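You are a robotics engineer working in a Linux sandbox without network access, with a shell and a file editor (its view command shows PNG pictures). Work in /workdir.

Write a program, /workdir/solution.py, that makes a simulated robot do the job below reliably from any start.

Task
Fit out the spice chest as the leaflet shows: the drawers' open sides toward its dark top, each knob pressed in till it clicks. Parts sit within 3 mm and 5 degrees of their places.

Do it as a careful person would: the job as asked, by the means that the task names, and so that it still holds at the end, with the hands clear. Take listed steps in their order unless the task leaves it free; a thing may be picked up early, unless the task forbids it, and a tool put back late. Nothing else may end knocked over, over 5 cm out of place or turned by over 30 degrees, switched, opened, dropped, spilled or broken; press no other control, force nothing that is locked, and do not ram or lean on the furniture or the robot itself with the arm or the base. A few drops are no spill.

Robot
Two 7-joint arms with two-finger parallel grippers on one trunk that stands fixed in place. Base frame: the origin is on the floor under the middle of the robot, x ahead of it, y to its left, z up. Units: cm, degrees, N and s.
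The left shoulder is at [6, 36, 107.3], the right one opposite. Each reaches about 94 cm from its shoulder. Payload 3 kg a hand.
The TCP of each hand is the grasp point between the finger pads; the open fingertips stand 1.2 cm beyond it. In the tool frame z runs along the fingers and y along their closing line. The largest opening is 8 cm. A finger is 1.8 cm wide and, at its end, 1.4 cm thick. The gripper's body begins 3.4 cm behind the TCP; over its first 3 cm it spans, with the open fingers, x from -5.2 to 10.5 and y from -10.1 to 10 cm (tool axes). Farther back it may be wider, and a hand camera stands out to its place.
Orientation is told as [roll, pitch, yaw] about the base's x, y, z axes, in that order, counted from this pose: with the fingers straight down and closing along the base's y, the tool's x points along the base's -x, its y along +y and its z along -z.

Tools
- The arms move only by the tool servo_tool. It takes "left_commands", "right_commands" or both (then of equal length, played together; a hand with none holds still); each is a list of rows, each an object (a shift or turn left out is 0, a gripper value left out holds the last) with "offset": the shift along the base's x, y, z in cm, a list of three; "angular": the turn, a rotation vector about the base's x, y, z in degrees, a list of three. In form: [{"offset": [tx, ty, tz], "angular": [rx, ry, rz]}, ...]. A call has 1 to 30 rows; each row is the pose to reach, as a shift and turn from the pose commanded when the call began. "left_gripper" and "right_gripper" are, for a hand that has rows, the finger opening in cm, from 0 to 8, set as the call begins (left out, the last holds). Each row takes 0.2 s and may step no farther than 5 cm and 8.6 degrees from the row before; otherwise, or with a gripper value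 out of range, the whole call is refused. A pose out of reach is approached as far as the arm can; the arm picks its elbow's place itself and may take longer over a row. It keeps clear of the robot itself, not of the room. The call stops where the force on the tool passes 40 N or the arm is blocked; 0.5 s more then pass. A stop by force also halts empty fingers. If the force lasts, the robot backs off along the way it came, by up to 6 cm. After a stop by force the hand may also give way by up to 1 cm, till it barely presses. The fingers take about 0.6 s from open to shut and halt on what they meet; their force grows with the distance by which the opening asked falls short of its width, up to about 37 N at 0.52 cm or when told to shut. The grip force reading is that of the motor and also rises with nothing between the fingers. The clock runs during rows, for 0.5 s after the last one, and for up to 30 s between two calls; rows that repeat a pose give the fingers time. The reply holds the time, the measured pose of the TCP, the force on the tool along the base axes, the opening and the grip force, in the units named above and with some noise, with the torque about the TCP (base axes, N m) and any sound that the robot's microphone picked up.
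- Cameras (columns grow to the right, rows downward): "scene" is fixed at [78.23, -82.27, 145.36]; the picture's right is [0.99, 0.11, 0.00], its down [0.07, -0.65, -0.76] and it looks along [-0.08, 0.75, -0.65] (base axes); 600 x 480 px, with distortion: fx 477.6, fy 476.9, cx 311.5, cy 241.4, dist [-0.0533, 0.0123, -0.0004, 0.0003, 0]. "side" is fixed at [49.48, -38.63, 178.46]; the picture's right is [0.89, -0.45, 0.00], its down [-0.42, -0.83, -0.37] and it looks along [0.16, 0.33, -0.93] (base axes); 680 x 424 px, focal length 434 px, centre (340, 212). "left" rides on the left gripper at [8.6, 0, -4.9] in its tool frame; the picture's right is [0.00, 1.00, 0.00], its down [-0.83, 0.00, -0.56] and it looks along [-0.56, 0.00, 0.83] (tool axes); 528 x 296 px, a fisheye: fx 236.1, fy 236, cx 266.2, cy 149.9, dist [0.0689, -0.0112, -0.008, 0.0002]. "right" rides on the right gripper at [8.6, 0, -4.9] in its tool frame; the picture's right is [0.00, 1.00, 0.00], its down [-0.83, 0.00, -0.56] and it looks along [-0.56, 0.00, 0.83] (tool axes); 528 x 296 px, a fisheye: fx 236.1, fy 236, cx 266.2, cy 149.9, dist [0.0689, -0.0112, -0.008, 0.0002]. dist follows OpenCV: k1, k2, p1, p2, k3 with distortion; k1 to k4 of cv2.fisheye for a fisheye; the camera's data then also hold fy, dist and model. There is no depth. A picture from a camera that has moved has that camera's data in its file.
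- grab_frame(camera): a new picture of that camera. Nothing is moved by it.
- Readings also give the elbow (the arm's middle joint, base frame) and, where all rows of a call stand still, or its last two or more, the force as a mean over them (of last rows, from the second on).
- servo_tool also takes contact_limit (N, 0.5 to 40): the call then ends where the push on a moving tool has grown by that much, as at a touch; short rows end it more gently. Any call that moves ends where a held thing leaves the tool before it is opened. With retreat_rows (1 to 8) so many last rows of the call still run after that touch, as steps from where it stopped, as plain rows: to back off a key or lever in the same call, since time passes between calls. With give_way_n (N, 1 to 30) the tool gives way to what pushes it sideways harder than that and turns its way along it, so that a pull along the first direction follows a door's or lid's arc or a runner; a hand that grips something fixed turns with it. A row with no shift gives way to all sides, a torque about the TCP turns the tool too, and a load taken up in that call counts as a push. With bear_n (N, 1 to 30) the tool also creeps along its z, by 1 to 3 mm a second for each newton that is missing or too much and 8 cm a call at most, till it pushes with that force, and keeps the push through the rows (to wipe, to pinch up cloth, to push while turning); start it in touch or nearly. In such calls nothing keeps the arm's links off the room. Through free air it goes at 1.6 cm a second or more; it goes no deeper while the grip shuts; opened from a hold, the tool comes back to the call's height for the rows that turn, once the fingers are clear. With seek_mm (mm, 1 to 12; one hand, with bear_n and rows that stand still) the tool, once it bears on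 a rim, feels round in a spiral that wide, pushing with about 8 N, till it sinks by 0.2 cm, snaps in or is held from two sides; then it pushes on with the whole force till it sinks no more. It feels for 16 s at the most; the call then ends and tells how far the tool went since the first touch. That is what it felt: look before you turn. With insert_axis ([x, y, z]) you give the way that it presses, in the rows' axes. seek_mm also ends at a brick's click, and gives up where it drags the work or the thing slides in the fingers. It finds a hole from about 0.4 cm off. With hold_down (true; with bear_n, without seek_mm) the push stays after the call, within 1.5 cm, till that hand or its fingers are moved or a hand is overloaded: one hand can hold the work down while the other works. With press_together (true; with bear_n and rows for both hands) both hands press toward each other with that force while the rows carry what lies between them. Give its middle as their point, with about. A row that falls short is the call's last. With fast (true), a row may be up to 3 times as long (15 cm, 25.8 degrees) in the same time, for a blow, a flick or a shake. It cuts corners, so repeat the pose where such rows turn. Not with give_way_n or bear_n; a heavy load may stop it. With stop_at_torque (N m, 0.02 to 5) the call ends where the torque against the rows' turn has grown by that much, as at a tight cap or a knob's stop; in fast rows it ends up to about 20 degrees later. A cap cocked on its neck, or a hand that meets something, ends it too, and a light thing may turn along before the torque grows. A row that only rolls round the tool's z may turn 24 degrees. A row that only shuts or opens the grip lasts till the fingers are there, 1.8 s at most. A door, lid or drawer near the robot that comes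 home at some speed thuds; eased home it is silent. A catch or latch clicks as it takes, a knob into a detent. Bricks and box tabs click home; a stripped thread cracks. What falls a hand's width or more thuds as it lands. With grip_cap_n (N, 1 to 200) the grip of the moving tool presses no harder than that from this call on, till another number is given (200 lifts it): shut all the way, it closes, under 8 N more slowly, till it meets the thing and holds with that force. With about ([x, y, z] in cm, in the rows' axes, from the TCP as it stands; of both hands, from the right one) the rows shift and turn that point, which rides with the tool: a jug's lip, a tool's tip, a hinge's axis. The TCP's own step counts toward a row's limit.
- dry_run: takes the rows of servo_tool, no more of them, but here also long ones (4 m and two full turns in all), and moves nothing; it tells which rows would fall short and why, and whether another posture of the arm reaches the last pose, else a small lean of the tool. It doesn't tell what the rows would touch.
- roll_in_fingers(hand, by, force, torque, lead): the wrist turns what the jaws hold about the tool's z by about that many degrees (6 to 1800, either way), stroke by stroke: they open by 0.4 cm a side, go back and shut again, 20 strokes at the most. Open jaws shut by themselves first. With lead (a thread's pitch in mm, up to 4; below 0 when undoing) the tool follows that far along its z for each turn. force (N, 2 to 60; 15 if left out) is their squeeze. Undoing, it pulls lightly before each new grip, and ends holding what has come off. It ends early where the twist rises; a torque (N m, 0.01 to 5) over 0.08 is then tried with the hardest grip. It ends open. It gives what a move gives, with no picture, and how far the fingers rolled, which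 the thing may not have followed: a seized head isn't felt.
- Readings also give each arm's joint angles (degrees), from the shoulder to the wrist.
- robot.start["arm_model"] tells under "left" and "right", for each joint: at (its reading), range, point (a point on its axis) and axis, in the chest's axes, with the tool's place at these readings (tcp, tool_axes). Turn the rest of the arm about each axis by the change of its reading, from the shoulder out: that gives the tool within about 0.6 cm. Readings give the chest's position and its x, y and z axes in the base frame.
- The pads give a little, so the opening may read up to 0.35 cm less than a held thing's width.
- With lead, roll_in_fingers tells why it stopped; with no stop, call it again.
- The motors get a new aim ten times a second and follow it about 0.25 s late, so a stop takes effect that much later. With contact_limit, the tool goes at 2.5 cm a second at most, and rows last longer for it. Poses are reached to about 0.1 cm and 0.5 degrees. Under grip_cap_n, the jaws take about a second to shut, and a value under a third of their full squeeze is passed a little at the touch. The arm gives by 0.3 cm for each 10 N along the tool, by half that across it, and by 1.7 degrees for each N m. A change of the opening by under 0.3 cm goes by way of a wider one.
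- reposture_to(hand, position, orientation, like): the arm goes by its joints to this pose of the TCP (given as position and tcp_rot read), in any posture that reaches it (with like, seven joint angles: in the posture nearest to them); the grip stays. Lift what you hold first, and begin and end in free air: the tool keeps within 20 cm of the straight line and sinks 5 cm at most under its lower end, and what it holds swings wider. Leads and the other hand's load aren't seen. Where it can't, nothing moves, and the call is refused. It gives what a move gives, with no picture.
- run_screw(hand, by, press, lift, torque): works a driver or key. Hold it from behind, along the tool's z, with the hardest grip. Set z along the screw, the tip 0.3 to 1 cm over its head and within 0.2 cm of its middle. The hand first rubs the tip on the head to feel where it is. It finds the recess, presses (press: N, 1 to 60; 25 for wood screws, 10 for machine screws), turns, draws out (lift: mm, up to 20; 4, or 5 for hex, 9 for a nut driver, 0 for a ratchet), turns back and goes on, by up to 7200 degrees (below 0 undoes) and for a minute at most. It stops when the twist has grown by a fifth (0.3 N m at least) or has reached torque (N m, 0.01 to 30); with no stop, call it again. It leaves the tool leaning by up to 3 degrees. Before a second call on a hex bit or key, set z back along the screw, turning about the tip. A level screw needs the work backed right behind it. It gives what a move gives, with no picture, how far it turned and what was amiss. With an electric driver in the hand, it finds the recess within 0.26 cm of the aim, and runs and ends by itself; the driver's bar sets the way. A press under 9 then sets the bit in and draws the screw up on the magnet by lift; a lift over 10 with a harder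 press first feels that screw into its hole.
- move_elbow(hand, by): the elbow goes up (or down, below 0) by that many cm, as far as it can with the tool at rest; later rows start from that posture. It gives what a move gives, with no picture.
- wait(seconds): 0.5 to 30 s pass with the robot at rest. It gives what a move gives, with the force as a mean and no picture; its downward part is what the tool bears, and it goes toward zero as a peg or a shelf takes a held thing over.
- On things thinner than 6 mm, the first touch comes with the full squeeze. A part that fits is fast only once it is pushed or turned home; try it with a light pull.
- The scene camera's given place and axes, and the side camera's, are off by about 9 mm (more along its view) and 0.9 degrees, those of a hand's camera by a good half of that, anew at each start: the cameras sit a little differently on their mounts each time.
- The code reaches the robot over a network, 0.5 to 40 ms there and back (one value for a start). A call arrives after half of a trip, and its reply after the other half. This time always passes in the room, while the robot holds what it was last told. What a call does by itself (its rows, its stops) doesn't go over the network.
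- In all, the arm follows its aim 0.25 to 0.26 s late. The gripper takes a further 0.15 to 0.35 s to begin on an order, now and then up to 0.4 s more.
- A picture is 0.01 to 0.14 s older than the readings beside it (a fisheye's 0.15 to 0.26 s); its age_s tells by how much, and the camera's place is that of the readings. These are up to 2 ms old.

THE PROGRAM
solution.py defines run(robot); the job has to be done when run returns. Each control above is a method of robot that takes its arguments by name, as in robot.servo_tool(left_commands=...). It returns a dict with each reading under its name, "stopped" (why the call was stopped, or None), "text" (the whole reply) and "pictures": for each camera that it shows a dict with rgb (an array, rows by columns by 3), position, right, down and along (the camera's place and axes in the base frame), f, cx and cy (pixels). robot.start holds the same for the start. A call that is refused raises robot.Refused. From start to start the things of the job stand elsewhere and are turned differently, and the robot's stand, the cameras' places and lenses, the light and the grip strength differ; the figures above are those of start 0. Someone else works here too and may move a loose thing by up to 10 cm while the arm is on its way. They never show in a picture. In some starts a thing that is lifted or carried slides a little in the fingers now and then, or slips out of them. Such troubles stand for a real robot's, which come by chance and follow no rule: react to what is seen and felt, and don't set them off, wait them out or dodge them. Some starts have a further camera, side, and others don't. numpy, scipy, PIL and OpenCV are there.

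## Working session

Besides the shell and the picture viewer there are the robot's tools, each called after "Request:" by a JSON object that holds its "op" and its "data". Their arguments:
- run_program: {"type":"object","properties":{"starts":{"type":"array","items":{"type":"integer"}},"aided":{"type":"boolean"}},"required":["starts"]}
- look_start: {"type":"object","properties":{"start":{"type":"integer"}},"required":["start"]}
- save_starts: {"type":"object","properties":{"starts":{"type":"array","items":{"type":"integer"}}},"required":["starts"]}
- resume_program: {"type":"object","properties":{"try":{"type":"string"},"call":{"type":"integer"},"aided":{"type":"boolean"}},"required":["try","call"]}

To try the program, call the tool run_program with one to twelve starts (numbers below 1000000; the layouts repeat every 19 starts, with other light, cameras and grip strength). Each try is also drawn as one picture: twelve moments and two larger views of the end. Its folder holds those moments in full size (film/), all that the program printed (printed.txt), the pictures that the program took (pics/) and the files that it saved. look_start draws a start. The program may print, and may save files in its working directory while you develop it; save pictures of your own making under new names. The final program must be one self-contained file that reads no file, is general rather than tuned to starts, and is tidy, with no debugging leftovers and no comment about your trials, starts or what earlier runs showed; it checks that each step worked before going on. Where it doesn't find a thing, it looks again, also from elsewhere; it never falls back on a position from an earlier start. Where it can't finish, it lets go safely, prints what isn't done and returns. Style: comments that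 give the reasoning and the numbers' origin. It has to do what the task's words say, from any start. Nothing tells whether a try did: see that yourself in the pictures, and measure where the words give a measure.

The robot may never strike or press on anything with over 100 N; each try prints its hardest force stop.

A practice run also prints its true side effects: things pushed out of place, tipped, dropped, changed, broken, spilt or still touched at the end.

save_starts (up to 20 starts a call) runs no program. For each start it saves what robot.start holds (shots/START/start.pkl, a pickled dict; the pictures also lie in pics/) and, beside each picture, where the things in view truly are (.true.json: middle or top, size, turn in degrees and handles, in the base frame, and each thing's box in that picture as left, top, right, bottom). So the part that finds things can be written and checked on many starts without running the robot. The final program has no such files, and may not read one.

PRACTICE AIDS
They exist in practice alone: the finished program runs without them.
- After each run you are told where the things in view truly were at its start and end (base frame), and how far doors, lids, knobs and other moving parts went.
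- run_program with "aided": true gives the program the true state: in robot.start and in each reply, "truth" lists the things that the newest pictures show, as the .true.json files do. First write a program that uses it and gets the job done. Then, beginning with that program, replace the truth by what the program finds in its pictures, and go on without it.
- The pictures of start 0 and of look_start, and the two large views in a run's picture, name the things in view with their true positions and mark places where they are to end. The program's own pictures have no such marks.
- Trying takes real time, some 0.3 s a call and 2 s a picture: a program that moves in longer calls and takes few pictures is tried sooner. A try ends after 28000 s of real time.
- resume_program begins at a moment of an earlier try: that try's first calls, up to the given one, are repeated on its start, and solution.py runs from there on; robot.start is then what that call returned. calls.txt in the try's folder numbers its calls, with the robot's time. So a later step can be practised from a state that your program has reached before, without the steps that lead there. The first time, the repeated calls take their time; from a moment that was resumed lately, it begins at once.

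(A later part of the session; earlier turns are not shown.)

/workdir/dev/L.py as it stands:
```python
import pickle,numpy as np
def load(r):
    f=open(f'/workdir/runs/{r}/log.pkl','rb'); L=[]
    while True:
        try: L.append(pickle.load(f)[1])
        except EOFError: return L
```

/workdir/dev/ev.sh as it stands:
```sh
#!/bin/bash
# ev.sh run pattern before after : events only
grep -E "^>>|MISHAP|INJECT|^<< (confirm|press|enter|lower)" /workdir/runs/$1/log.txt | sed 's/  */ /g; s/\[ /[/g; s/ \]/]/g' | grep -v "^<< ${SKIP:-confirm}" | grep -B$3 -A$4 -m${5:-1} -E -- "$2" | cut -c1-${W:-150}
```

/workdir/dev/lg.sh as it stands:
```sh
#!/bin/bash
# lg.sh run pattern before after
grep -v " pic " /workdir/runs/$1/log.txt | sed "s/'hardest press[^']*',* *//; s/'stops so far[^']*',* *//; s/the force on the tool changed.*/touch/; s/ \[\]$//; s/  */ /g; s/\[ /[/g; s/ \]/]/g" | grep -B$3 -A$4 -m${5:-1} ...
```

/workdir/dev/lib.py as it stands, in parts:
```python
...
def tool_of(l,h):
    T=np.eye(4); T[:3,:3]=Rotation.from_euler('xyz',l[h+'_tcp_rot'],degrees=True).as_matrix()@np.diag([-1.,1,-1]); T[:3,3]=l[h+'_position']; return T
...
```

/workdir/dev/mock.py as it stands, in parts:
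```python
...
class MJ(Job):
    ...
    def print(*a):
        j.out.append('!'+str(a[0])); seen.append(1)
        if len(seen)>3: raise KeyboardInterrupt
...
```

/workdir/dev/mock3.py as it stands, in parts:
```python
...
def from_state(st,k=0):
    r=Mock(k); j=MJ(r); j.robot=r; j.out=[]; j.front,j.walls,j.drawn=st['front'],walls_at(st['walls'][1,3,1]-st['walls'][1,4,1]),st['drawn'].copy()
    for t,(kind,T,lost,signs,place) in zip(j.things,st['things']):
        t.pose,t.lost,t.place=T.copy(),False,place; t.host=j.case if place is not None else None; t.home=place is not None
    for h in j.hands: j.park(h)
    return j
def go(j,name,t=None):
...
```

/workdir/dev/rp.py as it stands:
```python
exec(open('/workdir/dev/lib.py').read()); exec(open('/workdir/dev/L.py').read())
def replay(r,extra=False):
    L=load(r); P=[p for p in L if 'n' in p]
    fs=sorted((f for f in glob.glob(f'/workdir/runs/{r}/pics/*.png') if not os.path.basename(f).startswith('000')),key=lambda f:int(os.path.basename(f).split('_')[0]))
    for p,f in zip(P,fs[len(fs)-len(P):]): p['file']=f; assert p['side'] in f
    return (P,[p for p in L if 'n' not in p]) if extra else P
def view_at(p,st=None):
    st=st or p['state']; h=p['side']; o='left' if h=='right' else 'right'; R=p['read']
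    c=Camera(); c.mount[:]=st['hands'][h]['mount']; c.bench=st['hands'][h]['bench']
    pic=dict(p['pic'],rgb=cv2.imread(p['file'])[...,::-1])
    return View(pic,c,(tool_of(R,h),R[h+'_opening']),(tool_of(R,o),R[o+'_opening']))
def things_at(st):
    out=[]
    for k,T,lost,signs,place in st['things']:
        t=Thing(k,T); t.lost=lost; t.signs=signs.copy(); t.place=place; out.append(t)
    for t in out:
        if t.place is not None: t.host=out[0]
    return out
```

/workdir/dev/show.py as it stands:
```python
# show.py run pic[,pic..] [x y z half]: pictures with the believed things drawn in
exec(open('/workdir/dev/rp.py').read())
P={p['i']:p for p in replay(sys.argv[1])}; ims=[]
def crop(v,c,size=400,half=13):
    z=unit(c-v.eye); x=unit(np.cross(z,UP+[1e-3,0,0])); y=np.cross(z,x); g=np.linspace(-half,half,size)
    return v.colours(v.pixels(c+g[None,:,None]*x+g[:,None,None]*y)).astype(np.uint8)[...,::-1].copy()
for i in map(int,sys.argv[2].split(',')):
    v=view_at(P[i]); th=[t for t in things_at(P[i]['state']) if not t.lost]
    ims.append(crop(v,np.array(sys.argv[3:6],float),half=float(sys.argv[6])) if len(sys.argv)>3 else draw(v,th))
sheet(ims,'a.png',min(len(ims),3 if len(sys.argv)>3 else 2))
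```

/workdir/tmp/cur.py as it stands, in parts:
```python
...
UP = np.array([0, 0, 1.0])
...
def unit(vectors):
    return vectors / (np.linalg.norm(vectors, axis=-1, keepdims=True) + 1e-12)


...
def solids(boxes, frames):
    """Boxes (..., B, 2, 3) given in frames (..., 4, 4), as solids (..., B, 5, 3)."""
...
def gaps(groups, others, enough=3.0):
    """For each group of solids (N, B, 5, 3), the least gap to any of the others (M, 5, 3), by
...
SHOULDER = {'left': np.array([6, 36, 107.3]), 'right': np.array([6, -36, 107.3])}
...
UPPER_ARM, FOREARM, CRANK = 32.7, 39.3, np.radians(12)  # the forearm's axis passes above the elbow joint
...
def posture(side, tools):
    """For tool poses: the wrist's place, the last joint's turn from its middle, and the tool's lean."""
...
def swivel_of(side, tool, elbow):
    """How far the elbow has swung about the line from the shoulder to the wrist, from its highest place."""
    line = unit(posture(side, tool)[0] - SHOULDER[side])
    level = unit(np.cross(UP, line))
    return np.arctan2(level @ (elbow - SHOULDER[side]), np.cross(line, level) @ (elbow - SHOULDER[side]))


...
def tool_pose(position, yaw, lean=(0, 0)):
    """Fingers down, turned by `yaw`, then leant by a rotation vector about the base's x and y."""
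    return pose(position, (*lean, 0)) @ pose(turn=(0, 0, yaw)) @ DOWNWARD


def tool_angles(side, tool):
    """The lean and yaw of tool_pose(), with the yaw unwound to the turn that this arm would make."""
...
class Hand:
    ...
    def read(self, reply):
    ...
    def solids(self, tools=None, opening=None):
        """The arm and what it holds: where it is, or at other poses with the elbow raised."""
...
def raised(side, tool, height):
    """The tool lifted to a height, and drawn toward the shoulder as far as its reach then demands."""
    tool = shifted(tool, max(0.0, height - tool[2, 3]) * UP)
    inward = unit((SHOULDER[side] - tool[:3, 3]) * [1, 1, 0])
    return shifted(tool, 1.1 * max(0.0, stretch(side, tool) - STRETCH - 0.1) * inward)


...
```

```bash
cd /workdir && W=175 dev/ev.sh 020_start75 "MISHAP" 2 16 2 | tail -50; W=200 dev/lg.sh 020_start75 "other way round" 18 12 1;  grep STOCK runs/020_start75/log.txt | cut -c1-250 | head -3
```

```text
>> grasp left lower shelf@[84.4 38.1 78.2] cost 0.2 w 0.8 at [84.44 38.07 81.1] [0. -0. -92.]
>> insert left [0. -2.7 0.58]
!! MISHAP insert the lower shelf slipped out of the fingers [83.12 35.37 77.54]
>> review [83.12 35.37 77.54]
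>> advance lower shelf
>> grasp left lower shelf@[84.4 37.2 78.2] cost 0.1 w 0.8 at [84.4 37.17 81.1] [0. 0. -92.]
>> insert left [0. -2.7 0.58]
<< enter left 7.00 0 = True 
<< lower left True = True 
<< press left lower shelf@[67.6 0.7 78.1] = 
>> advance upper shelf
>> grasp left upper shelf@[78.5 38.3 78.2] cost 0.0 w 0.8 at [78.47 38.34 81.1] [0. -0. -92.]
>> insert left [0. 2.7 0.58]
<< enter left 7.00 0 = True 
<< lower left True = True 
<< press left upper shelf@[72.3 -1.8 78.1] = 
>> advance divider
>> grasp left divider@[72.6 41.9 78.2] cost 0.0 w 0.6 at [72.62 41.86 81.1] [0. -0. -93.]
>> insert left [0. 0. 0.58]
--
<< enter right 7.00 0 = False 
<< enter right 7.00 1 = False 
!! MISHAP gauge the small drawer is the other way round None
>> advance small drawer
>> insert right [-3.95 5.4 0.58]
!! MISHAP gauge the small drawer is the other way round None
>> advance small drawer
>> insert right [-3.95 5.4 0.58]
!! MISHAP gauge the small drawer is the other way round None
>> advance small drawer
>> put_down right [80. -20. 74.]
!! MISHAP gauge the small drawer is the other way round None
>> advance small drawer
>> insert right [-3.95 5.4 0.58]
!! MISHAP gauge the small drawer is the other way round None
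>> advance small drawer
>> put_down right [80. -18. 74.]
!! MISHAP gauge the small drawer is the other way round None
>> advance small drawer
<< watch right [76.65 0.62 80.98] = True 
<< confirm case@[70.5 -0.6 78.1] = 0.83 moved [0.1 -0.03] 0.1
<< gauge right True = 0.31 hold [0.72 0. 1.06 -0.13 -3.09 0.1] case [0.07 -0.01] 0.2 in case [-3.85 5.08 7.9]
#458 687.5 r n3 [77.32 0.35 89.57] [-0.2 -4.1 -27.9] F [-1.6 0.9 3.6] o 7.09 
#460 689.4 r n1 [77.35 0.37 89.56] [-0.3 -4.2 -28.] F [-3.5 0.4 3.] o 7.09 
#462 691.1 r n1 [77.33 0.36 89.57] [-0.2 -4.2 -27.9] F [-2.5 1.9 3.4] o 7.09 
#463 692.2 r n12 {'t_limit': 2.5} [77.34 0.3 89.6] [-0.1 -4.1 -27.9] F [-1.1 1.1 0.6] o 7.09 ["stopped in row 3 (right hand): touch
#464 697.6 r n24 {'bear_n': 3} [77.41 0.33 89.64] [0. -4.4 -27.6] F [-0.8 1.8 2.8] o 7.09 
<< enter right 7.00 0 = False 
#465 698.8 r n3 [77.42 0.21 90.47] [-0.1 -4.4 -27.6] F [0.2 0.2 -0.6] o 7.09 
<< confirm case@[70.5 -0.6 78.1] = 0.85 moved [0.01 -0.03] -0.2
<< gauge right True = 0.28 hold [0.62 0.05 0.87 -0.17 -3.87 -0.02] case [-0.02 -0.03] -0.1 in case [-4.03 5.1 8.04]
#470 703.8 r n3 [78.22 -0.34 90.2] [-0.5 -0.7 -27.5] F [0.6 -0.6 0.1] o 7.09 
#472 706.2 r n12 {'t_limit': 2.5} [78.18 -0.34 90.05] [-0.5 -0.6 -27.6] F [-0.2 -0.5 0.6] o 7.09 ["stopped in row 5 (right hand): touch
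#473 710.6 r n24 {'bear_n': 3} [78.18 -0.14 89.98] [-0.7 -0.7 -27.6] F [-1. -1.2 1.2] o 7.09 ['right hand out of reach, approached as far as the arm can: row 19 (row 19: the arm is stretched; short by
<< enter right 7.00 1 = False 
#474 711.9 r n3 [78.09 -0.15 91.37] [-0.5 -0.6 -27.5] F [-0.2 0.1 0.9] o 7.09 
<< confirm case@[70.5 -0.6 78.1] = 0.89 moved [0.04 -0.03] -0.1
!! MISHAP gauge the small drawer is the other way round None
>> advance small drawer
>> insert right [-3.95 5.4 0.58]
#479 719.4 r n15 [76.89 0.42 91.98] [3.3 -0.5 73.2] F [0.5 -0.8 -0.7] o 7.09 
#480 722.4 r n12 [76.12 1.08 91.01] [-0.3 -6. 151.9] F [-0.4 0.1 -0.1] o 7.09 
#481 723.3 l n1 {'gripper': 8.0} [80.48 18.03 96.98] [0.1 -29.8 -99.9] F [-0.3 -0.4 -0.1] o 7.99 
<< watch right [75.92 1. 82.54] = True 
<< confirm case@[70.5 -0.7 78.1] = 0.84 moved [-0.07 -0.01] 0.1
!! MISHAP gauge the small drawer is the other way round None
>> advance small drawer
>> insert right [-3.95 5.4 0.58]
#486 730.6 r n15 [77.68 0.06 91.99] [-4.6 -0.1 59.] F [0. -0.1 0.2] o 7.09 
#487 734.0 r n14 [79.2 -0.68 90.86] [-0.2 -14.6 -27.3] F [-0.2 1. 0.] o 7.09 
STOCK  c(79.0,10.3,-119) wd(59.5,15.5,-98)[-2.  3.] sd(67.0,-7.5,176)[-3.  3.] sd(86.2,-24.6,-71)[-7.  0.] sd(84.3,-9.0,-17)[-7.  6.] sd(73.2,-26.2,-75)[-3.  3.] r(63.0,35.5,90) ls(84.4,38.1,-92)[-9.  0.] us(78.5,38.3,88)[0. 9.] r(78.5,38.3,88) d(72.
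STOCK  c(70.0,-0.5,-119) wd(62.0,-24.0,-90)[-4.  3.] sd(66.0,-40.0,180)[-6.  3.] sd(86.2,-24.6,-71)[-9.  0.] sd(84.2,-8.9,-17)[-7.  6.] sd(73.2,-26.2,-75)[-3.  3.] r(63.0,35.5,90) ls(84.4,38.1,-92)[-9.  0.] us(78.5,38.3,88)[0. 9.] r(78.5,38.3,88) d(7
STOCK  c(70.0,-0.5,-119) wd(62.0,-24.0,-90)[-4.  3.] sd(66.0,-40.0,180)[-6.  3.] sd(86.2,-24.6,-71)[-9.  0.] sd(84.2,-8.9,-17)[-7.  6.] sd(73.2,-26.2,-75)[-3.  3.] r(63.0,35.5,90) ls(84.4,37.2,-92)[-5.  3.] us(78.5,38.3,88)[ 6. 12.] r(78.4,38.3,88) d
```

```bash
cd /workdir && W=200 dev/lg.sh 020_start75 "^#458" 24 0 1; grep -E "^#4[45][0-9] pic" runs/020_start75/log.txt; grep "^#789" runs/020_start71/log.txt | cut -c1-330; python3 - <<'EOF'
exec(open('/workdir/dev/L.py').read())
P=load('020_start71')
for p in P[-6:]: print(p['n'],p['side'],p['read']['left_joint angles'],p['read']['left_position'],p['read']['left_tcp_rot'])
EOF
```

```text
#434 651.2 r n1 [73.49 -6.38 86.73] [0.2 11.5 62.4] F [0.2 -0.7 -0.3] o 0.0 
#435 654.0 r n11 {'t_limit': 6} [73.4 -6.33 83.31] [0.2 11.6 62.4] F [-0.3 0.6 -0.3] o 0.0 
#436 656.5 r n11 {'t_limit': 8} [73.49 -6.27 82.99] [0. 11.4 62.4] F [0.3 0.2 0.1] o 0.0 ["stopped in row 10 (right hand): touch
#437 657.3 r n1 [73.54 -6.31 86.9] [0. 11.4 62.3] F [0.8 -0.2 -0.5] o 0.0 
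<< press right small drawer@[73.4 -6.6 78.2] = 
>> advance small drawer
>> grasp right small drawer@[86.2 -24.6 77.6] cost 1.8 w 7.1 at [85.82 -24.74 80.4] [2. -7. 19.]
#438 659.9 r n9 {'gripper': 8.0} [85.69 -24.79 87.33] [0. -7.6 18.8] F [-0.8 -0.5 0.2] o 7.97 
#439 660.7 r n0 {'by': 20} [85.7 -24.79 87.33] [-0.1 -7.7 18.9] F [0. -0.5 0.4] o 7.97 ['right hand out of reach, approached as far as the arm can: row 1']
<< confirm small drawer@[86.3 -24.5 77.6] = 0.82 moved [0.01 0.05] 0.6
#442 663.3 r n4 [85.83 -24.74 83.01] [-0.1 -7.6 19.4] F [0.8 -0.3 -0.4] o 7.97 
#444 666.3 r n7 {'t_limit': 5} [85.88 -24.68 80.38] [-0.1 -7.6 19.4] F [1. -0.2 1.] o 7.97 
<< confirm small drawer@[86.2 -24.6 77.6] = 0.55 moved [-0.01 -0.02] 0.7
#447 668.9 r n1 {'gripper': 0.0} [85.87 -24.68 80.41] [-0.2 -7.6 19.5] F [0.5 -0.5 -0.5] o 7.12 
#448 670.5 r n5 [85.81 -24.61 82.84] [-0.2 -7.6 19.5] F [0.6 0. -0.6] o 7.09 
>> insert right [-3.95 5.4 0.58]
#449 673.6 l n13 [55.92 37.98 103.08] [0.2 0. 0.] F [0.1 0.5 -0.9] o 7.99 
#450 676.7 r n12 [76.74 0.52 89.46] [0.1 -7.3 -27.8] F [-0.2 0.2 -0.3] o 7.09 
#451 677.7 r n0 {'by': 20} [76.74 0.49 89.44] [0. -7.3 -27.8] F [-0.4 -0.7 -1.3] o 7.09 ['right hand out of reach, approached as far as the arm can: row 1']
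#452 681.4 l n15 {'gripper': 8.0} [76.59 20.75 97.97] [-6.5 -24.6 -83.8] F [0. 0. -0.3] o 7.99 
#453 682.6 l n3 [80.16 17.95 96.92] [0.1 -29.7 -100.] F [-0.2 -0.1 -0.5] o 7.99 
<< watch right [76.65 0.62 80.98] = True 
<< confirm case@[70.5 -0.6 78.1] = 0.83 moved [0.1 -0.03] 0.1
<< gauge right True = 0.31 hold [0.72 0. 1.06 -0.13 -3.09 0.1] case [0.07 -0.01] 0.2 in case [-3.85 5.08 7.9]
#458 687.5 r n3 [77.32 0.35 89.57] [-0.2 -4.1 -27.9] F [-1.6 0.9 3.6] o 7.09 
#441 pic 82 right
#446 pic 83 right
#455 pic 84 right
#457 pic 85 left
#789 1203.9 l n15 {'gripper': 3.3} [69.77  8.83 87.21] [ 16.6 -26.6 -36.8] F [0.7 0.4 0.2] o 3.31 ['left hand out of reach, approached as far as the arm can: row 7 (row 7: joint 5, 6 at its end (1 is at the shoulder); short by 1.7 cm and 4.0 degrees)']
733 left [-1.2, 48.0, -4.6, 88.7, 1.8, 64.8, -6.2] [67.7, 41.9, 77.65] [-0.1, 21.5, -0.2]
743 left [-1.0, 42.1, -4.8, 91.1, 1.4, 68.3, -6.1] [67.3, 41.89, 82.58] [-0.1, 21.5, -0.2]
754 left [-11.2, 32.0, 2.2, 130.1, -15.8, -13.3, -172.4] [67.01, 41.88, 82.5] [0.3, 31.1, -179.0]
761 left [-10.8, 42.8, 2.8, 125.9, -9.5, -19.6, -179.9] [66.92, 41.8, 75.63] [0.1, 31.0, 179.6]
773 left [56.0, 56.4, -9.5, 73.4, 125.2, -31.7, -86.2] [63.76, -5.91, 85.97] [0.4, -45.0, -2.3]
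775 right [56.0, 56.4, -9.5, 73.4, 125.2, -31.7, -86.2] [63.76, -5.91, 85.97] [0.4, -45.0, -2.3]
```

```bash
cd /workdir && python3 dev/show.py 020_start75 82,83,84,85
```

```text
(no output)
```

View /workdir/tmp/a.png

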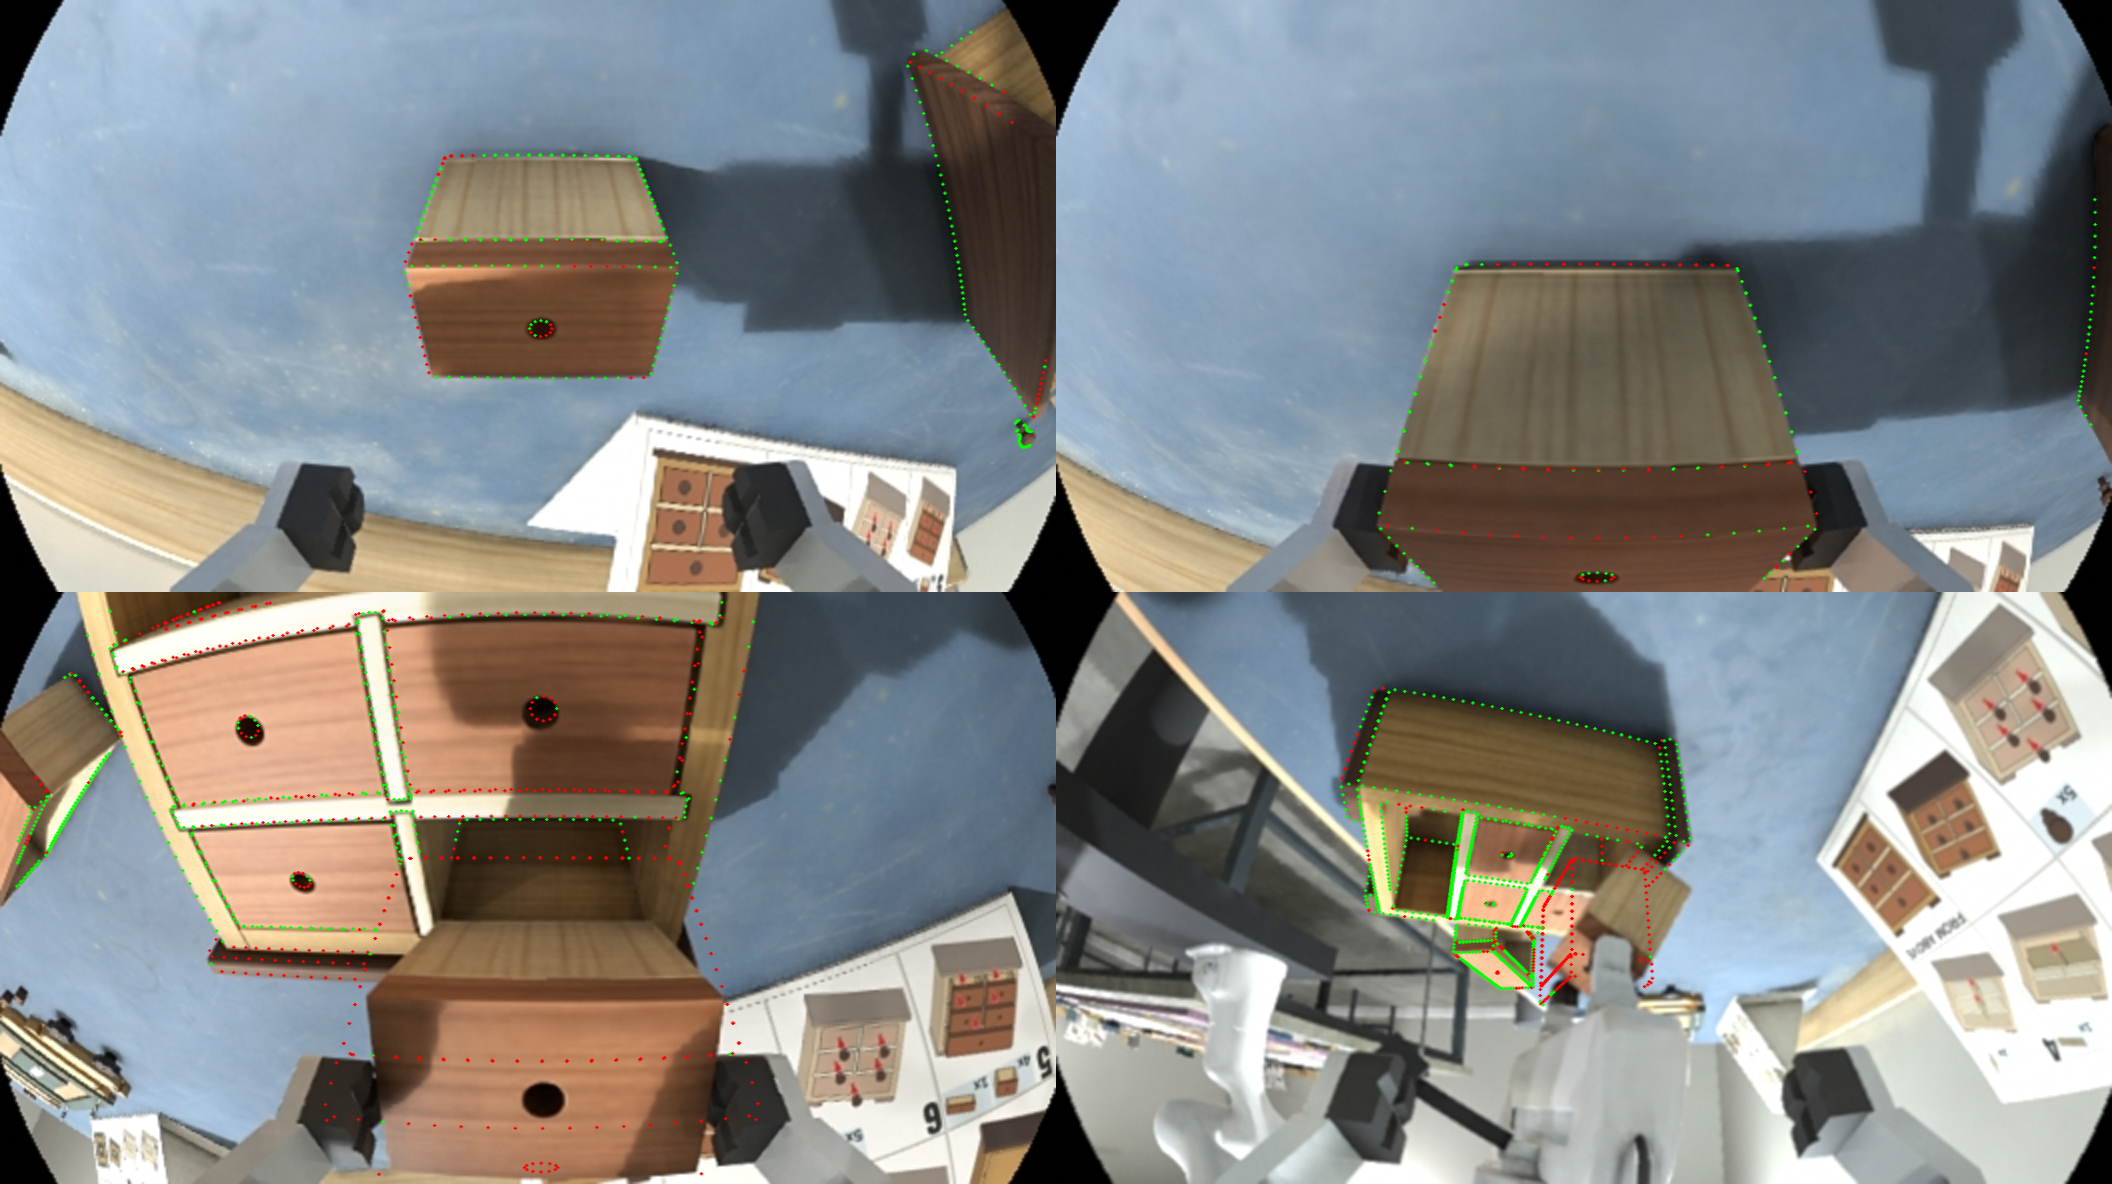

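```bash
cd /workdir && grep "<< gauge" runs/01[5679]_*/log.txt runs/020_*/log.txt | python3 -c "
import sys,re,numpy as np
for l in sys.stdin:
    m=re.search(r'runs/(\S+)/.* = (\S+) hold \[(.*?)\]',l); d=np.array(m[3].split(),float)
    if np.abs(d[:3]).max()>.55 or np.abs(d[3:]).max()>4: print(m[1],m[2],d)
"; python3 - <<'EOF'
exec(open('/workdir/dev/L.py').read())
P=load('020_start75')
for p in P:
    if p['i'] in (83,84): print([l for l in p['read']['text'].split('\n') if not l.startswith(('left_','right_','chest'))])
EOF
cat > tmp/bend.py <<'EOF'
exec(open('/workdir/dev/lib.py').read()); exec(open('/workdir/dev/L.py').read())
def bend(side,tools):
    line=posture(side,tools)[0]-SHOULDER[side]; length=np.linalg.norm(line,axis=-1,keepdims=True); line=line/length
    angle=np.arccos(np.clip((length**2+FOREARM**2-UPPER_ARM**2)/(2*length*FOREARM),-1,1))+CRANK
    above=unit(UP-line*line[...,2:])
    return np.degrees(np.arcsin(-((np.sin(angle)*line+np.cos(angle)*above)*tools[...,:3,2]).sum(axis=-1)))
rows=[]
for r in sorted(glob.glob('/workdir/runs/0[12][04-79]_*'))[1:]:
    r=os.path.basename(r)
    for p in load(r):
        if 'side' not in p: continue
        s=p['side']; rd=p['read']; T=tool_of(rd,s); sw=np.degrees(swivel_of(s,T,np.array(rd[s+'_elbow']))); q=np.radians(rd[s+'_joint angles'])
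        rows.append([bend(s,T),np.degrees(np.arcsin(np.sin(q[5])*np.cos(q[4]))),sw,*np.degrees(q[4:6]),posture(s,T)[2]])
R=np.array(rows); m=np.abs(R[:,2])<11
for lo,hi in((-50,-10),(-10,0),(0,5),(5,10),(10,20),(20,35),(35,60)):
    k=m&(R[:,0]>=lo)&(R[:,0]<hi)
    if k.any(): print(lo,hi,k.sum(),np.percentile(R[k,1]-R[k,0],[0,50,100]).round(1))
print(R[R[:,0]<8].round())
EOF
python3 tmp/bend.py
```

```text
017_start58 0.35 [ 0.65  0.    0.64  0.01 -0.35  0.16]
017_start58 0.34 [-0.68  0.08 -0.36 -0.25 -0.71  0.27]
017_start64 0.91 [ 0.14 -0.02  0.62 -0.   -0.04  0.07]
017_start67 0.66 [-0.85 -0.02 -0.06 -0.02 -0.03  0.12]
020_start161 0.69 [ 0.05  0.29  0.24 -5.07  0.34  0.27]
020_start69 0.62 [ 0.19 -0.03 -0.01  4.29 -0.2   0.01]
020_start70 0.38 [ 0.47  0.07 -0.29 -4.51 -4.43  0.87]
020_start70 0.53 [ -0.58  -0.04   0.84   6.66 -11.82  -0.35]
020_start71 0.75 [-0.93  0.08 -0.07  0.12 -0.16  0.07]
020_start72 0.63 [-0.64 -0.03 -0.08  0.21 -0.06  0.09]
020_start75 0.75 [-0.12  0.1   0.24  0.02 -4.24  0.17]
020_start75 0.31 [ 0.72  0.    1.06 -0.13 -3.09  0.1 ]
020_start75 0.28 [ 0.62  0.05  0.87 -0.17 -3.87 -0.02]
020_start75 0.34 [ 0.39  0.03 -1.27 -0.08  5.36  0.13]
020_start75 0.24 [ 0.35 -0.03  1.21  0.14 -2.81 -0.15]
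020_start76 0.66 [-0.06  0.03  0.64 -0.08  0.45 -0.04]
['time: 667.3']
['time: 683.6']
-50 -10 11 [0.  0.5 3.7]
-10 0 11 [ 0.1  8.1 10.3]
0 5 9 [0.3 1.4 5.1]
5 10 38 [-0.   1.4  9.3]
10 20 114 [-0.2  2.2  7.2]
20 35 278 [-2.2  0.   6.8]
35 60 1190 [-5.3 -0.1 18.5]
[[  5.   8.   3.  52.  13.  30.]
 [  5.   8.   3.  52.  13.  30.]
 [-10.   0.  -3.  90.  12.  45.]
 [-10.   0.  -3.  90.  12.  45.]
 [  6.   6.  -0.  -5.   6.  30.]
 [  6.   6.  -0.  -5.   6.  30.]
 [ -7.   1.  -3.  86.  17.  46.]
 [ -7.   1.  -3.  86.  17.  46.]
 [  5.   7.   2.  41.  10.  30.]
 [  5.   7.   2.  41.  10.  30.]
 [  4.   6.  -2.  41.   8.  30.]
 [  4.   6.  -2.  41.   8.  30.]
 [  4.   4.   1.  18.   4.  30.]
 [  4.   4.   1.  18.   4.  30.]
 [ -3.   2.  -2.  66.   6.  37.]
 [ -3.   2.  -2.  66.   6.  37.]
 [  4.   7.  12.  59.  13.  30.]
 [  3.   8.   0.  69.  23.  37.]
 [  2.   6. -11.  63.  12.  30.]
 [  2.   6. -11.  63.  12.  30.]
 [  5.   8.   2.  49.  12.  30.]
 [  3.   5.   2.  36.   6.  30.]
 [  5.   8.   3. -49.  12.  23.]
 [ -9.  -0.  -1. -68.  -1.  38.]
 [-14.  -3. -13. -72. -11.  38.]
 [  5.   6.  15.   7.   6.  23.]
 [ -2.  -0. -19.  -1.  -0.  23.]
 [  5.   6. -17.   0.   6.  22.]
 [  7.   8.  -8.   8.   8.  30.]
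 [  7.   8.  -8.   8.   8.  30.]
 [-24. -18. -37.  25. -19.  52.]
 [-20. -15. -35.  25. -16.  52.]
 [  5.   6.  22. -74.  24.  38.]
 [  2.   4.  22. -79.  23.  38.]
 [  7.   9.   4.  40.  12.  30.]
 [  8.   9.  19.   7.   9.  23.]
 [  6.   8. -20.   6.   8.  22.]
 [  6.   7.   2.  18.   7.  30.]
 [  6.   7.   2.  18.   7.  30.]
 [  8.  12.  -2.  57.  23.  37.]
 [  8.  12.  -2.  57.  23.  37.]
 [  6.   9.  -8. -53.  16.  30.]
 [  5.  14. -11. -51.  23.  45.]
 [  2.  13. -13. -52.  22.  45.]
 [  4.  14. -14. -52.  23.  45.]
 [  6.  15. -11. -52.  25.  45.]
 [  7.   9.  -7.  51.  15.  15.]
 [-11. -11.   5.  -9. -11.  31.]
 [-17. -17.   5. -11. -17.  31.]
 [  5.   5.  12.   2.   5.  30.]
 [-17. -14.  -1. -45. -19.  38.]
 [-23. -20.  -5. -35. -25.  38.]
 [  5.  12. -52.  39.  16.  37.]
 [  7.   8.  -7.  39.  10.  30.]
 [ -7.  -7.   1.  -6.  -7.  31.]
 [-13. -13.   1.  -8. -13.  31.]
 [  4.  12. -78.  64.  28.  45.]
 [  7.   8.   1. -26.   9.  30.]
 [-23. -23.   6.   8. -23.  45.]
 [  8.   9.  -6. -14.   9.  23.]
 [  2.   3.  -8. -13.   3.  22.]
 [ -7.  -6. -10.  19.  -6.  37.]
 [ -8.   2.  -3. -81.  17.  45.]
 [-14. -12.   7.  29. -14.  45.]
 [-24. -23.  14. -25. -26.  45.]
 [-29. -29.  18. -21. -31.  45.]
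 [-21. -18.  -7.  42. -25.  45.]
 [-18. -14.  -2.  45. -20.  45.]
 [ -1.  -0.  14.  -8.  -0.  30.]
 [ -4.  -3.  16.  -7.  -3.  30.]
 [-13. -13.   4. -16. -13.  31.]
 [-19. -19.   3. -10. -20.  31.]
 [ -8.  18. -21. 125. -32.  45.]
 [  5.  12.   2. -64.  28.  38.]
 [  4.   4.  16. -18.   5.  45.]
 [  2.   3.  18. -19.   4.  45.]
 [ -7.  -6.   3. -22.  -7.  45.]
 [  2.   3. -10. -16.   3.  23.]]
```

```bash
cd /workdir && grep -E "pic" runs/020_start68/log.txt | tail -12 | tr '\n' ' '; cat dev/mock2.py; cat > tmp/h.py <<'EOF'
import sys; sys.argv=sys.argv[:1]
exec(open('/workdir/dev/mock3.py').read())
st=[p for p in load('020_start68') if p['n']==496][0]['state']
j=from_state(st); d=[t for t in j.standing if not t.upright][0]
_way=j.way
def way(h,target,opening):
    r=_way(h,target,opening)
    if r is None:
        arm=h.other.solids()[0]; b=h.solids([target],opening)[0]
        builtins.print('noway',h.side,target[:3,3],tool_angles(h.side,target),'other',h.other.tool[:3,3],tool_angles(h.other.side,h.other.tool))
        builtins.print([gaps(h.solids([raised(h.side,target,z)],opening),arm)[0].round(1) for z in (0,92,94,97,100,104,110)])
        builtins.print(gaps(b[:,None],arm).round(1),gaps(arm[:,None],b).round(1))
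    return r
j.way=way
j.hands[1].failures+=[tool_pose((76.14,-23.98,78.32),81)]*3
go(j,'68')
EOF
python3 tmp/h.py
```

```text
#457 pic 87 right #462 pic 88 right #467 pic 89 right #470 pic 90 right #473 pic 91 right #480 pic 92 right #487 pic 93 right #490 pic 94 right #496 pic 95 right #501 pic 96 right #514 pic 97 right #522 pic 98 right __name__='x'; exec(open('/workdir/dev/mock.py').read())
import builtins
D=pickle.load(open('/workdir/dev/drops0.pkl','rb'))+pickle.load(open('/workdir/dev/drops1.pkl','rb'))
print=builtins.print
for name,sc,idx,front,walls in D[int(sys.argv[1])::2]:
    if sys.argv[2:] and name not in sys.argv[2:]: continue
    r=Mock(int(name[:2])); j=MJ(r); j.robot=r; j.out=[]; t0=time.time()
    kn=sc[idx][0]=='knob'
    if kn: sc=[(k,p if k in('case','knob','rest','rack') else pose((0,0,0))) for k,p in sc]
    j.things=[Thing(k,p) for k,p in sc]; j.case=j.things[0]; j.rest=j.all('rest')[0]; j.front,j.walls=front,walls_at(walls[1,3,1]-walls[1,4,1]); t=j.things[idx]
    if abs(t.pose[2,2])>.99 and t.corners[:,2].min()<TABLE+1 and (t.kind in BOARDS or t.pose[2,2]>0): continue
    for h in j.hands: j.park(h)
    t.bed_down()
    st=f'{name} {t.kind} up{t.pose[2,:3].round(1)} low {t.corners[:,2].min()-TABLE:.1f}'
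    try:
        for _ in range(7):
            if not j.regrasp(t): j.out.append('STUCK'); break
            if t.lost: j.out.append(str(t.middle.round())); break
            if t.pose[2,2]**2>.999 and (t.kind in BOARDS or t.pose[2,2]>0): break
    except Mishap as m: j.out.append('!'+str(m))
    print(st,f'cpu{time.time()-t0:.0f}',' '.join(j.out),sorted(set(r.notes))[::3] or '',flush=True)
noway left [66.491 -5.691 98.098] [-31.82 -31.82 -45.  ] other [ 71.109 -10.309  89.902] [ 31.82  31.82 -45.  ]
[np.float64(1.5), np.float64(1.5), np.float64(1.5), np.float64(1.5), np.float64(1.6), np.float64(2.1), np.float64(2.1)]
[2.2 3.  3.  3.  3.  3.  1.6 1.6 1.6 1.6 1.6 1.5 3.  3.  3.  3. ] [3.  3.  3.  1.5 3.  3.  3.  3.  3.  3.  3.  3.  3.  3.  3.  3.  3. ]
noway left [66.491 -5.691 98.098] [-31.82 -31.82 -45.  ] other [ 71.109 -10.309  89.902] [ 31.82  31.82 -45.  ]
[np.float64(1.5), np.float64(1.5), np.float64(1.5), np.float64(1.5), np.float64(1.6), np.float64(2.1), np.float64(2.1)]
[2.2 3.  3.  3.  3.  3.  1.6 1.6 1.6 1.6 1.6 1.5 3.  3.  3.  3. ] [3.  3.  3.  1.5 3.  3.  3.  3.  3.  3.  3.  3.  3.  3.  3.  3.  3. ]
noway left [66.491 -5.691 98.098] [-31.82 -31.82 -45.  ] other [ 71.109 -10.309  89.902] [ 31.82  31.82 -45.  ]
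[np.float64(1.5), np.float64(1.5), np.float64(1.5), np.float64(1.5), np.float64(1.6), np.float64(2.1), np.float64(2.1)]
[2.2 3.  3.  3.  3.  3.  1.6 1.6 1.6 1.6 1.6 1.5 3.  3.  3.  3. ] [3.  3.  3.  1.5 3.  3.  3.  3.  3.  3.  3.  3.  3.  3.  3.  3.  3. ]
FAIL 68 sd [ 77. -22. 76.] up[ 0. 1. -0.] cpu9 Rsd7°x(13.3) !the left hand did not arrive: n !the left hand did not arrive: n !the left hand did not arrive: n 
```

```bash
cd /workdir; wc -l src/*.py dev/*.py; cat src/10_head.py src/20_shapes.py
```

```text
    83 src/10_head.py
   118 src/20_shapes.py
   169 src/25_kit.py
   130 src/27_room.py
   255 src/30_vision.py
   289 src/40_find.py
   135 src/45_fallen.py
   188 src/50_arm.py
   241 src/60_grips.py
   276 src/70_station.py
   584 src/80_job.py
     6 dev/L.py
    36 dev/base.py
    25 dev/cam0.py
    28 dev/col.py
    84 dev/dbg.py
    42 dev/dims.py
    45 dev/e2.py
    37 dev/e3.py
    61 dev/e4.py
     6 dev/ed.py
     9 dev/grab.py
    15 dev/inj.py
    54 dev/lib.py
    32 dev/m1.py
    37 dev/m1b.py
    82 dev/meas.py
    82 dev/mock.py
    21 dev/mock2.py
    26 dev/mock3.py
    19 dev/plotl.py
    18 dev/rp.py
    10 dev/show.py
    14 dev/t1.py
    10 dev/t10.py
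    22 dev/t11.py
    11 dev/t12.py
    13 dev/t13.py
    15 dev/t14.py
     5 dev/t15.py
    19 dev/t16.py
    12 dev/t17.py
    23 dev/t18.py
    13 dev/t19.py
    16 dev/t2.py
    32 dev/t20.py
    16 dev/t21.py
    24 dev/t22.py
     9 dev/t23.py
    18 dev/t24.py
     8 dev/t25.py
    13 dev/t26.py
    13 dev/t27.py
    23 dev/t3.py
     5 dev/t30.py
    12 dev/t31.py
     3 dev/t32.py
    14 dev/t33.py
    18 dev/t4.py
    18 dev/t5.py
    14 dev/t6.py
    15 dev/t7.py
    18 dev/t8.py
    21 dev/t9.py
    22 dev/v1.py
    22 dev/v2.py
    11 dev/x1.py
    22 dev/x2.py
    57 dev/x3.py
    37 dev/x4.py
    21 dev/x5.py
    26 dev/x6.py
    29 dev/x7.py
    97 dev/xlib.py
  4054 total
"""Fit out the spice chest: two shelves, two dividers, five drawers and five knobs.

Units are cm, degrees and N.  A pose is a 4 x 4 matrix in the robot's base frame.
"""
import collections
import functools
import itertools

import cv2
import numpy as np
from scipy import ndimage
from scipy.spatial import cKDTree
from scipy.spatial.transform import Rotation

cv2.setNumThreads(1)

TABLE = 74.0  # height of the bench top
UP = np.array([0, 0, 1.0])


# ---------------------------------------------------------------------------------------------
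# Poses
# ---------------------------------------------------------------------------------------------
def pose(position=(0, 0, 0), turn=(0, 0, 0)):
    """Pose from a position and a rotation vector."""
    result = np.eye(4)
    result[:3, :3] = Rotation.from_rotvec(turn, degrees=True).as_matrix()
    result[:3, 3] = position
    return result


def level_pose(x, y, z, yaw):
    return pose((x, y, z), (0, 0, yaw))


def inverse(frame):
    return np.linalg.inv(frame)


def rigid(frame):
    """The pose with the rounding errors of many products taken out of its axes."""
    return pose(frame[:3, 3], Rotation.from_matrix(frame[:3, :3]).as_rotvec(degrees=True))


def to_world(frame, points):
    return np.asarray(points, float) @ frame[:3, :3].T + frame[:3, 3]


def to_local(frame, points):
    return (np.asarray(points, float) - frame[:3, 3]) @ frame[:3, :3]


def shifted(frames, shift):
    result = frames.copy()
    result[..., :3, 3] += shift
    return result


def turn_between(first, second):
    """Rotation vector, in base axes, that takes the first pose's axes to the second's."""
    return Rotation.from_matrix(second[:3, :3] @ first[:3, :3].T).as_rotvec(degrees=True)


def yaw_of(frame):
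    return np.degrees(np.arctan2(frame[1, 0], frame[0, 0]))


def tilt_of(frame):
    return np.degrees(np.arccos(np.clip(frame[2, 2], -1, 1)))


def wrapped(angle):
    return (angle + 180) % 360 - 180


def ramp(value, low, high):
    return np.clip((value - low) / (high - low), 0, 1)


def unit(vectors):
    return vectors / (np.linalg.norm(vectors, axis=-1, keepdims=True) + 1e-12)


# ---------------------------------------------------------------------------------------------
# Shapes.  All sizes were measured on the kit in close-up pictures.  Each shape stands on z = 0
# with its middle on the z axis; +y is the side that has to face the chest's dark top.
# ---------------------------------------------------------------------------------------------
def box(x0, x1, y0, y1, z0, z1):
    return np.sort([[x0, y0, z0], [x1, y1, z1]], axis=0).astype(float)


def depth_in(boxes, points):
    """For each point and box: how far the point lies inside it (negative: outside)."""
    points = points[:, None]
    return np.minimum(points - boxes[:, 0], boxes[:, 1] - points).min(axis=2)


class Boards:
    """A thing made of boxes.  Boxes in `darker` are of another wood, so their joints show."""

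    def __init__(self, boxes, darker=(), holes=(), spacing=0.4):
        self.boxes = np.array(list(boxes) + list(darker))
        self.low, self.high = self.boxes[:, 0].min(axis=0), self.boxes[:, 1].max(axis=0)
        wood = np.array([1] * len(boxes) + [2] * len(darker))
        points, tangents = [], []
        for corners, axis in itertools.product(self.boxes, range(3)):
            across = [k for k in range(3) if k != axis]
            count = max(1, int((corners[1, axis] - corners[0, axis]) / spacing))
            for sides in itertools.product((0, 1), repeat=2):
                line = np.zeros((count, 3))
                line[:, axis] = np.linspace(*corners[:, axis], 2 * count + 1)[1::2]
                line[:, across] = corners[sides, across]
                # Probe the four quarters round the edge: it shows unless it is buried or lies
                # in a flat face of one wood.
                quarters = []
                for signs in itertools.product((-0.01, 0.01), repeat=2):
                    probe = line.copy()
                    probe[:, across] += signs
                    quarters.append(((depth_in(self.boxes, probe) > 0) * wood).max(axis=1))
                quarters = np.array(quarters)
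                filled = (quarters > 0).sum(axis=0)
                shows = (filled % 2 == 1) | ((filled == 2) & (quarters.sum(axis=0) == 3))
                points += list(line[shows])
                tangents += [np.eye(3)[axis]] * shows.sum()
        for x, y, radius in holes:
            for angle in np.radians(np.arange(0, 360, 30)):
                points.append([x + radius * np.cos(angle), y + radius * np.sin(angle), self.high[2]])
                tangents.append([-np.sin(angle), np.cos(angle), 0])
        self.points, self.tangents = np.array(points), np.array(tangents)
        spots = []
        for (corners, kind), axis, side in itertools.product(zip(self.boxes, wood), range(3), (0, 1)):
            lines = [np.linspace(low, high, 2 * int(1 + (high - low) / 2) + 1)[1::2] for low, high in corners.T]
            lines[axis] = [corners[side, axis] + (0.01 if side else -0.01)]
            spots += [[*spot, *np.eye(3)[axis] * (2 * side - 1), kind] for spot in itertools.product(*lines)]
        self.spots = np.array(spots)[depth_in(self.boxes, np.array(spots)[:, :3]).max(axis=1) < 0]

    def faces(self, eye):
        """Points on the faces that can be seen well from `eye`, and which of them are of the darker wood."""
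        spots = self.spots[(unit(eye - self.spots[:, :3]) * self.spots[:, 3:6]).sum(axis=1) > 0.25]
        spots = spots[~behind(self.boxes, eye, spots[:, :3])]
        return spots[:, :3], spots[:, 6] == 2

    def edges(self, eye):
        """Points on the edges that can be seen from `eye`, and the edges' directions there."""
        shows = ~behind(self.boxes, eye, self.points)
        return self.points[shows], self.tangents[shows]


class Turned:
    """A thing turned on a lathe, as convex pieces given by (height, radius) pairs."""

    def __init__(self, pieces):
        angles = np.radians(np.arange(0, 360, 10))
        self.pieces = [np.array([[r * np.cos(a), r * np.sin(a), z] for z, r in piece for a in angles])
                       for piece in pieces]
        self.points = np.vstack(self.pieces)
        self.low, self.high = self.points.min(axis=0), self.points.max(axis=0)
        self.boxes = np.array([[p.min(axis=0), p.max(axis=0)] for p in self.pieces]) * [0.9, 0.9, 1]

    def faces(self, eye):
        """Points that lie well within the outline from every side.  All of it is of dark wood."""
        points = np.array([[0, 0, 0.7], [0, 0, 1.2], [0, 0, 1.8], [0, 0, 2.6]]
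                          + [[x, y, 2.3] for x in (-0.4, 0.4) for y in (-0.4, 0.4)])
        return points, np.ones(len(points), bool)

    def edges(self, eye):
        """Points on the outline as seen from `eye`, and the outline's directions there."""
        ahead = unit((self.low + self.high) / 2 - eye)
        sideways = unit(np.cross(ahead, np.eye(3)[np.argmin(np.abs(ahead))]))
        axes = np.array([sideways, np.cross(ahead, sideways)]).T
        distance = np.linalg.norm(eye)

        def flat(points):
            return ((points - eye) @ axes / ((points - eye) @ ahead)[:, None] * distance).astype(np.float32)

        hulls = [piece[cv2.convexHull(flat(piece), returnPoints=False)[:, 0]] for piece in self.pieces]
        points, tangents = [], []
        for hull in hulls:
            ring = np.vstack([hull, hull[:1]])
            way = np.r_[0, np.cumsum(np.linalg.norm(np.diff(flat(ring), axis=0), axis=1))]
            stops = np.arange(0.05, way[-1], 0.16)
            on = np.array([np.interp(stops, way, ring[:, k]) for k in range(3)]).T
            along = unit(np.diff(ring, axis=0))[np.searchsorted(way, stops) - 1]
            others = [flat(other) for other in hulls if other is not hull]
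            outer = [all(cv2.pointPolygonTest(other, tuple(map(float, p)), True) < -0.04 for other in others)
                     for p in flat(on)]
            points.append(on[outer])
            tangents.append(along[outer])
        return np.vstack(points), np.vstack(tangents)


def behind(boxes, eye, points):
    """Which points one of the boxes hides from the eye.  The boxes are shaved by 0.02 so that
    they do not hide their own edges."""
    rays = points - eye
    rays = np.where(np.abs(rays) < 1e-9, 1e-9, rays)[:, None]
    first, second = (boxes[:, 0] + 0.02 - eye) / rays, (boxes[:, 1] - 0.02 - eye) / rays
    enter, leave = np.minimum(first, second).max(axis=2), np.maximum(first, second).min(axis=2)
    return ((enter < leave) & (enter < 1) & (leave > 0)).any(axis=1)
```

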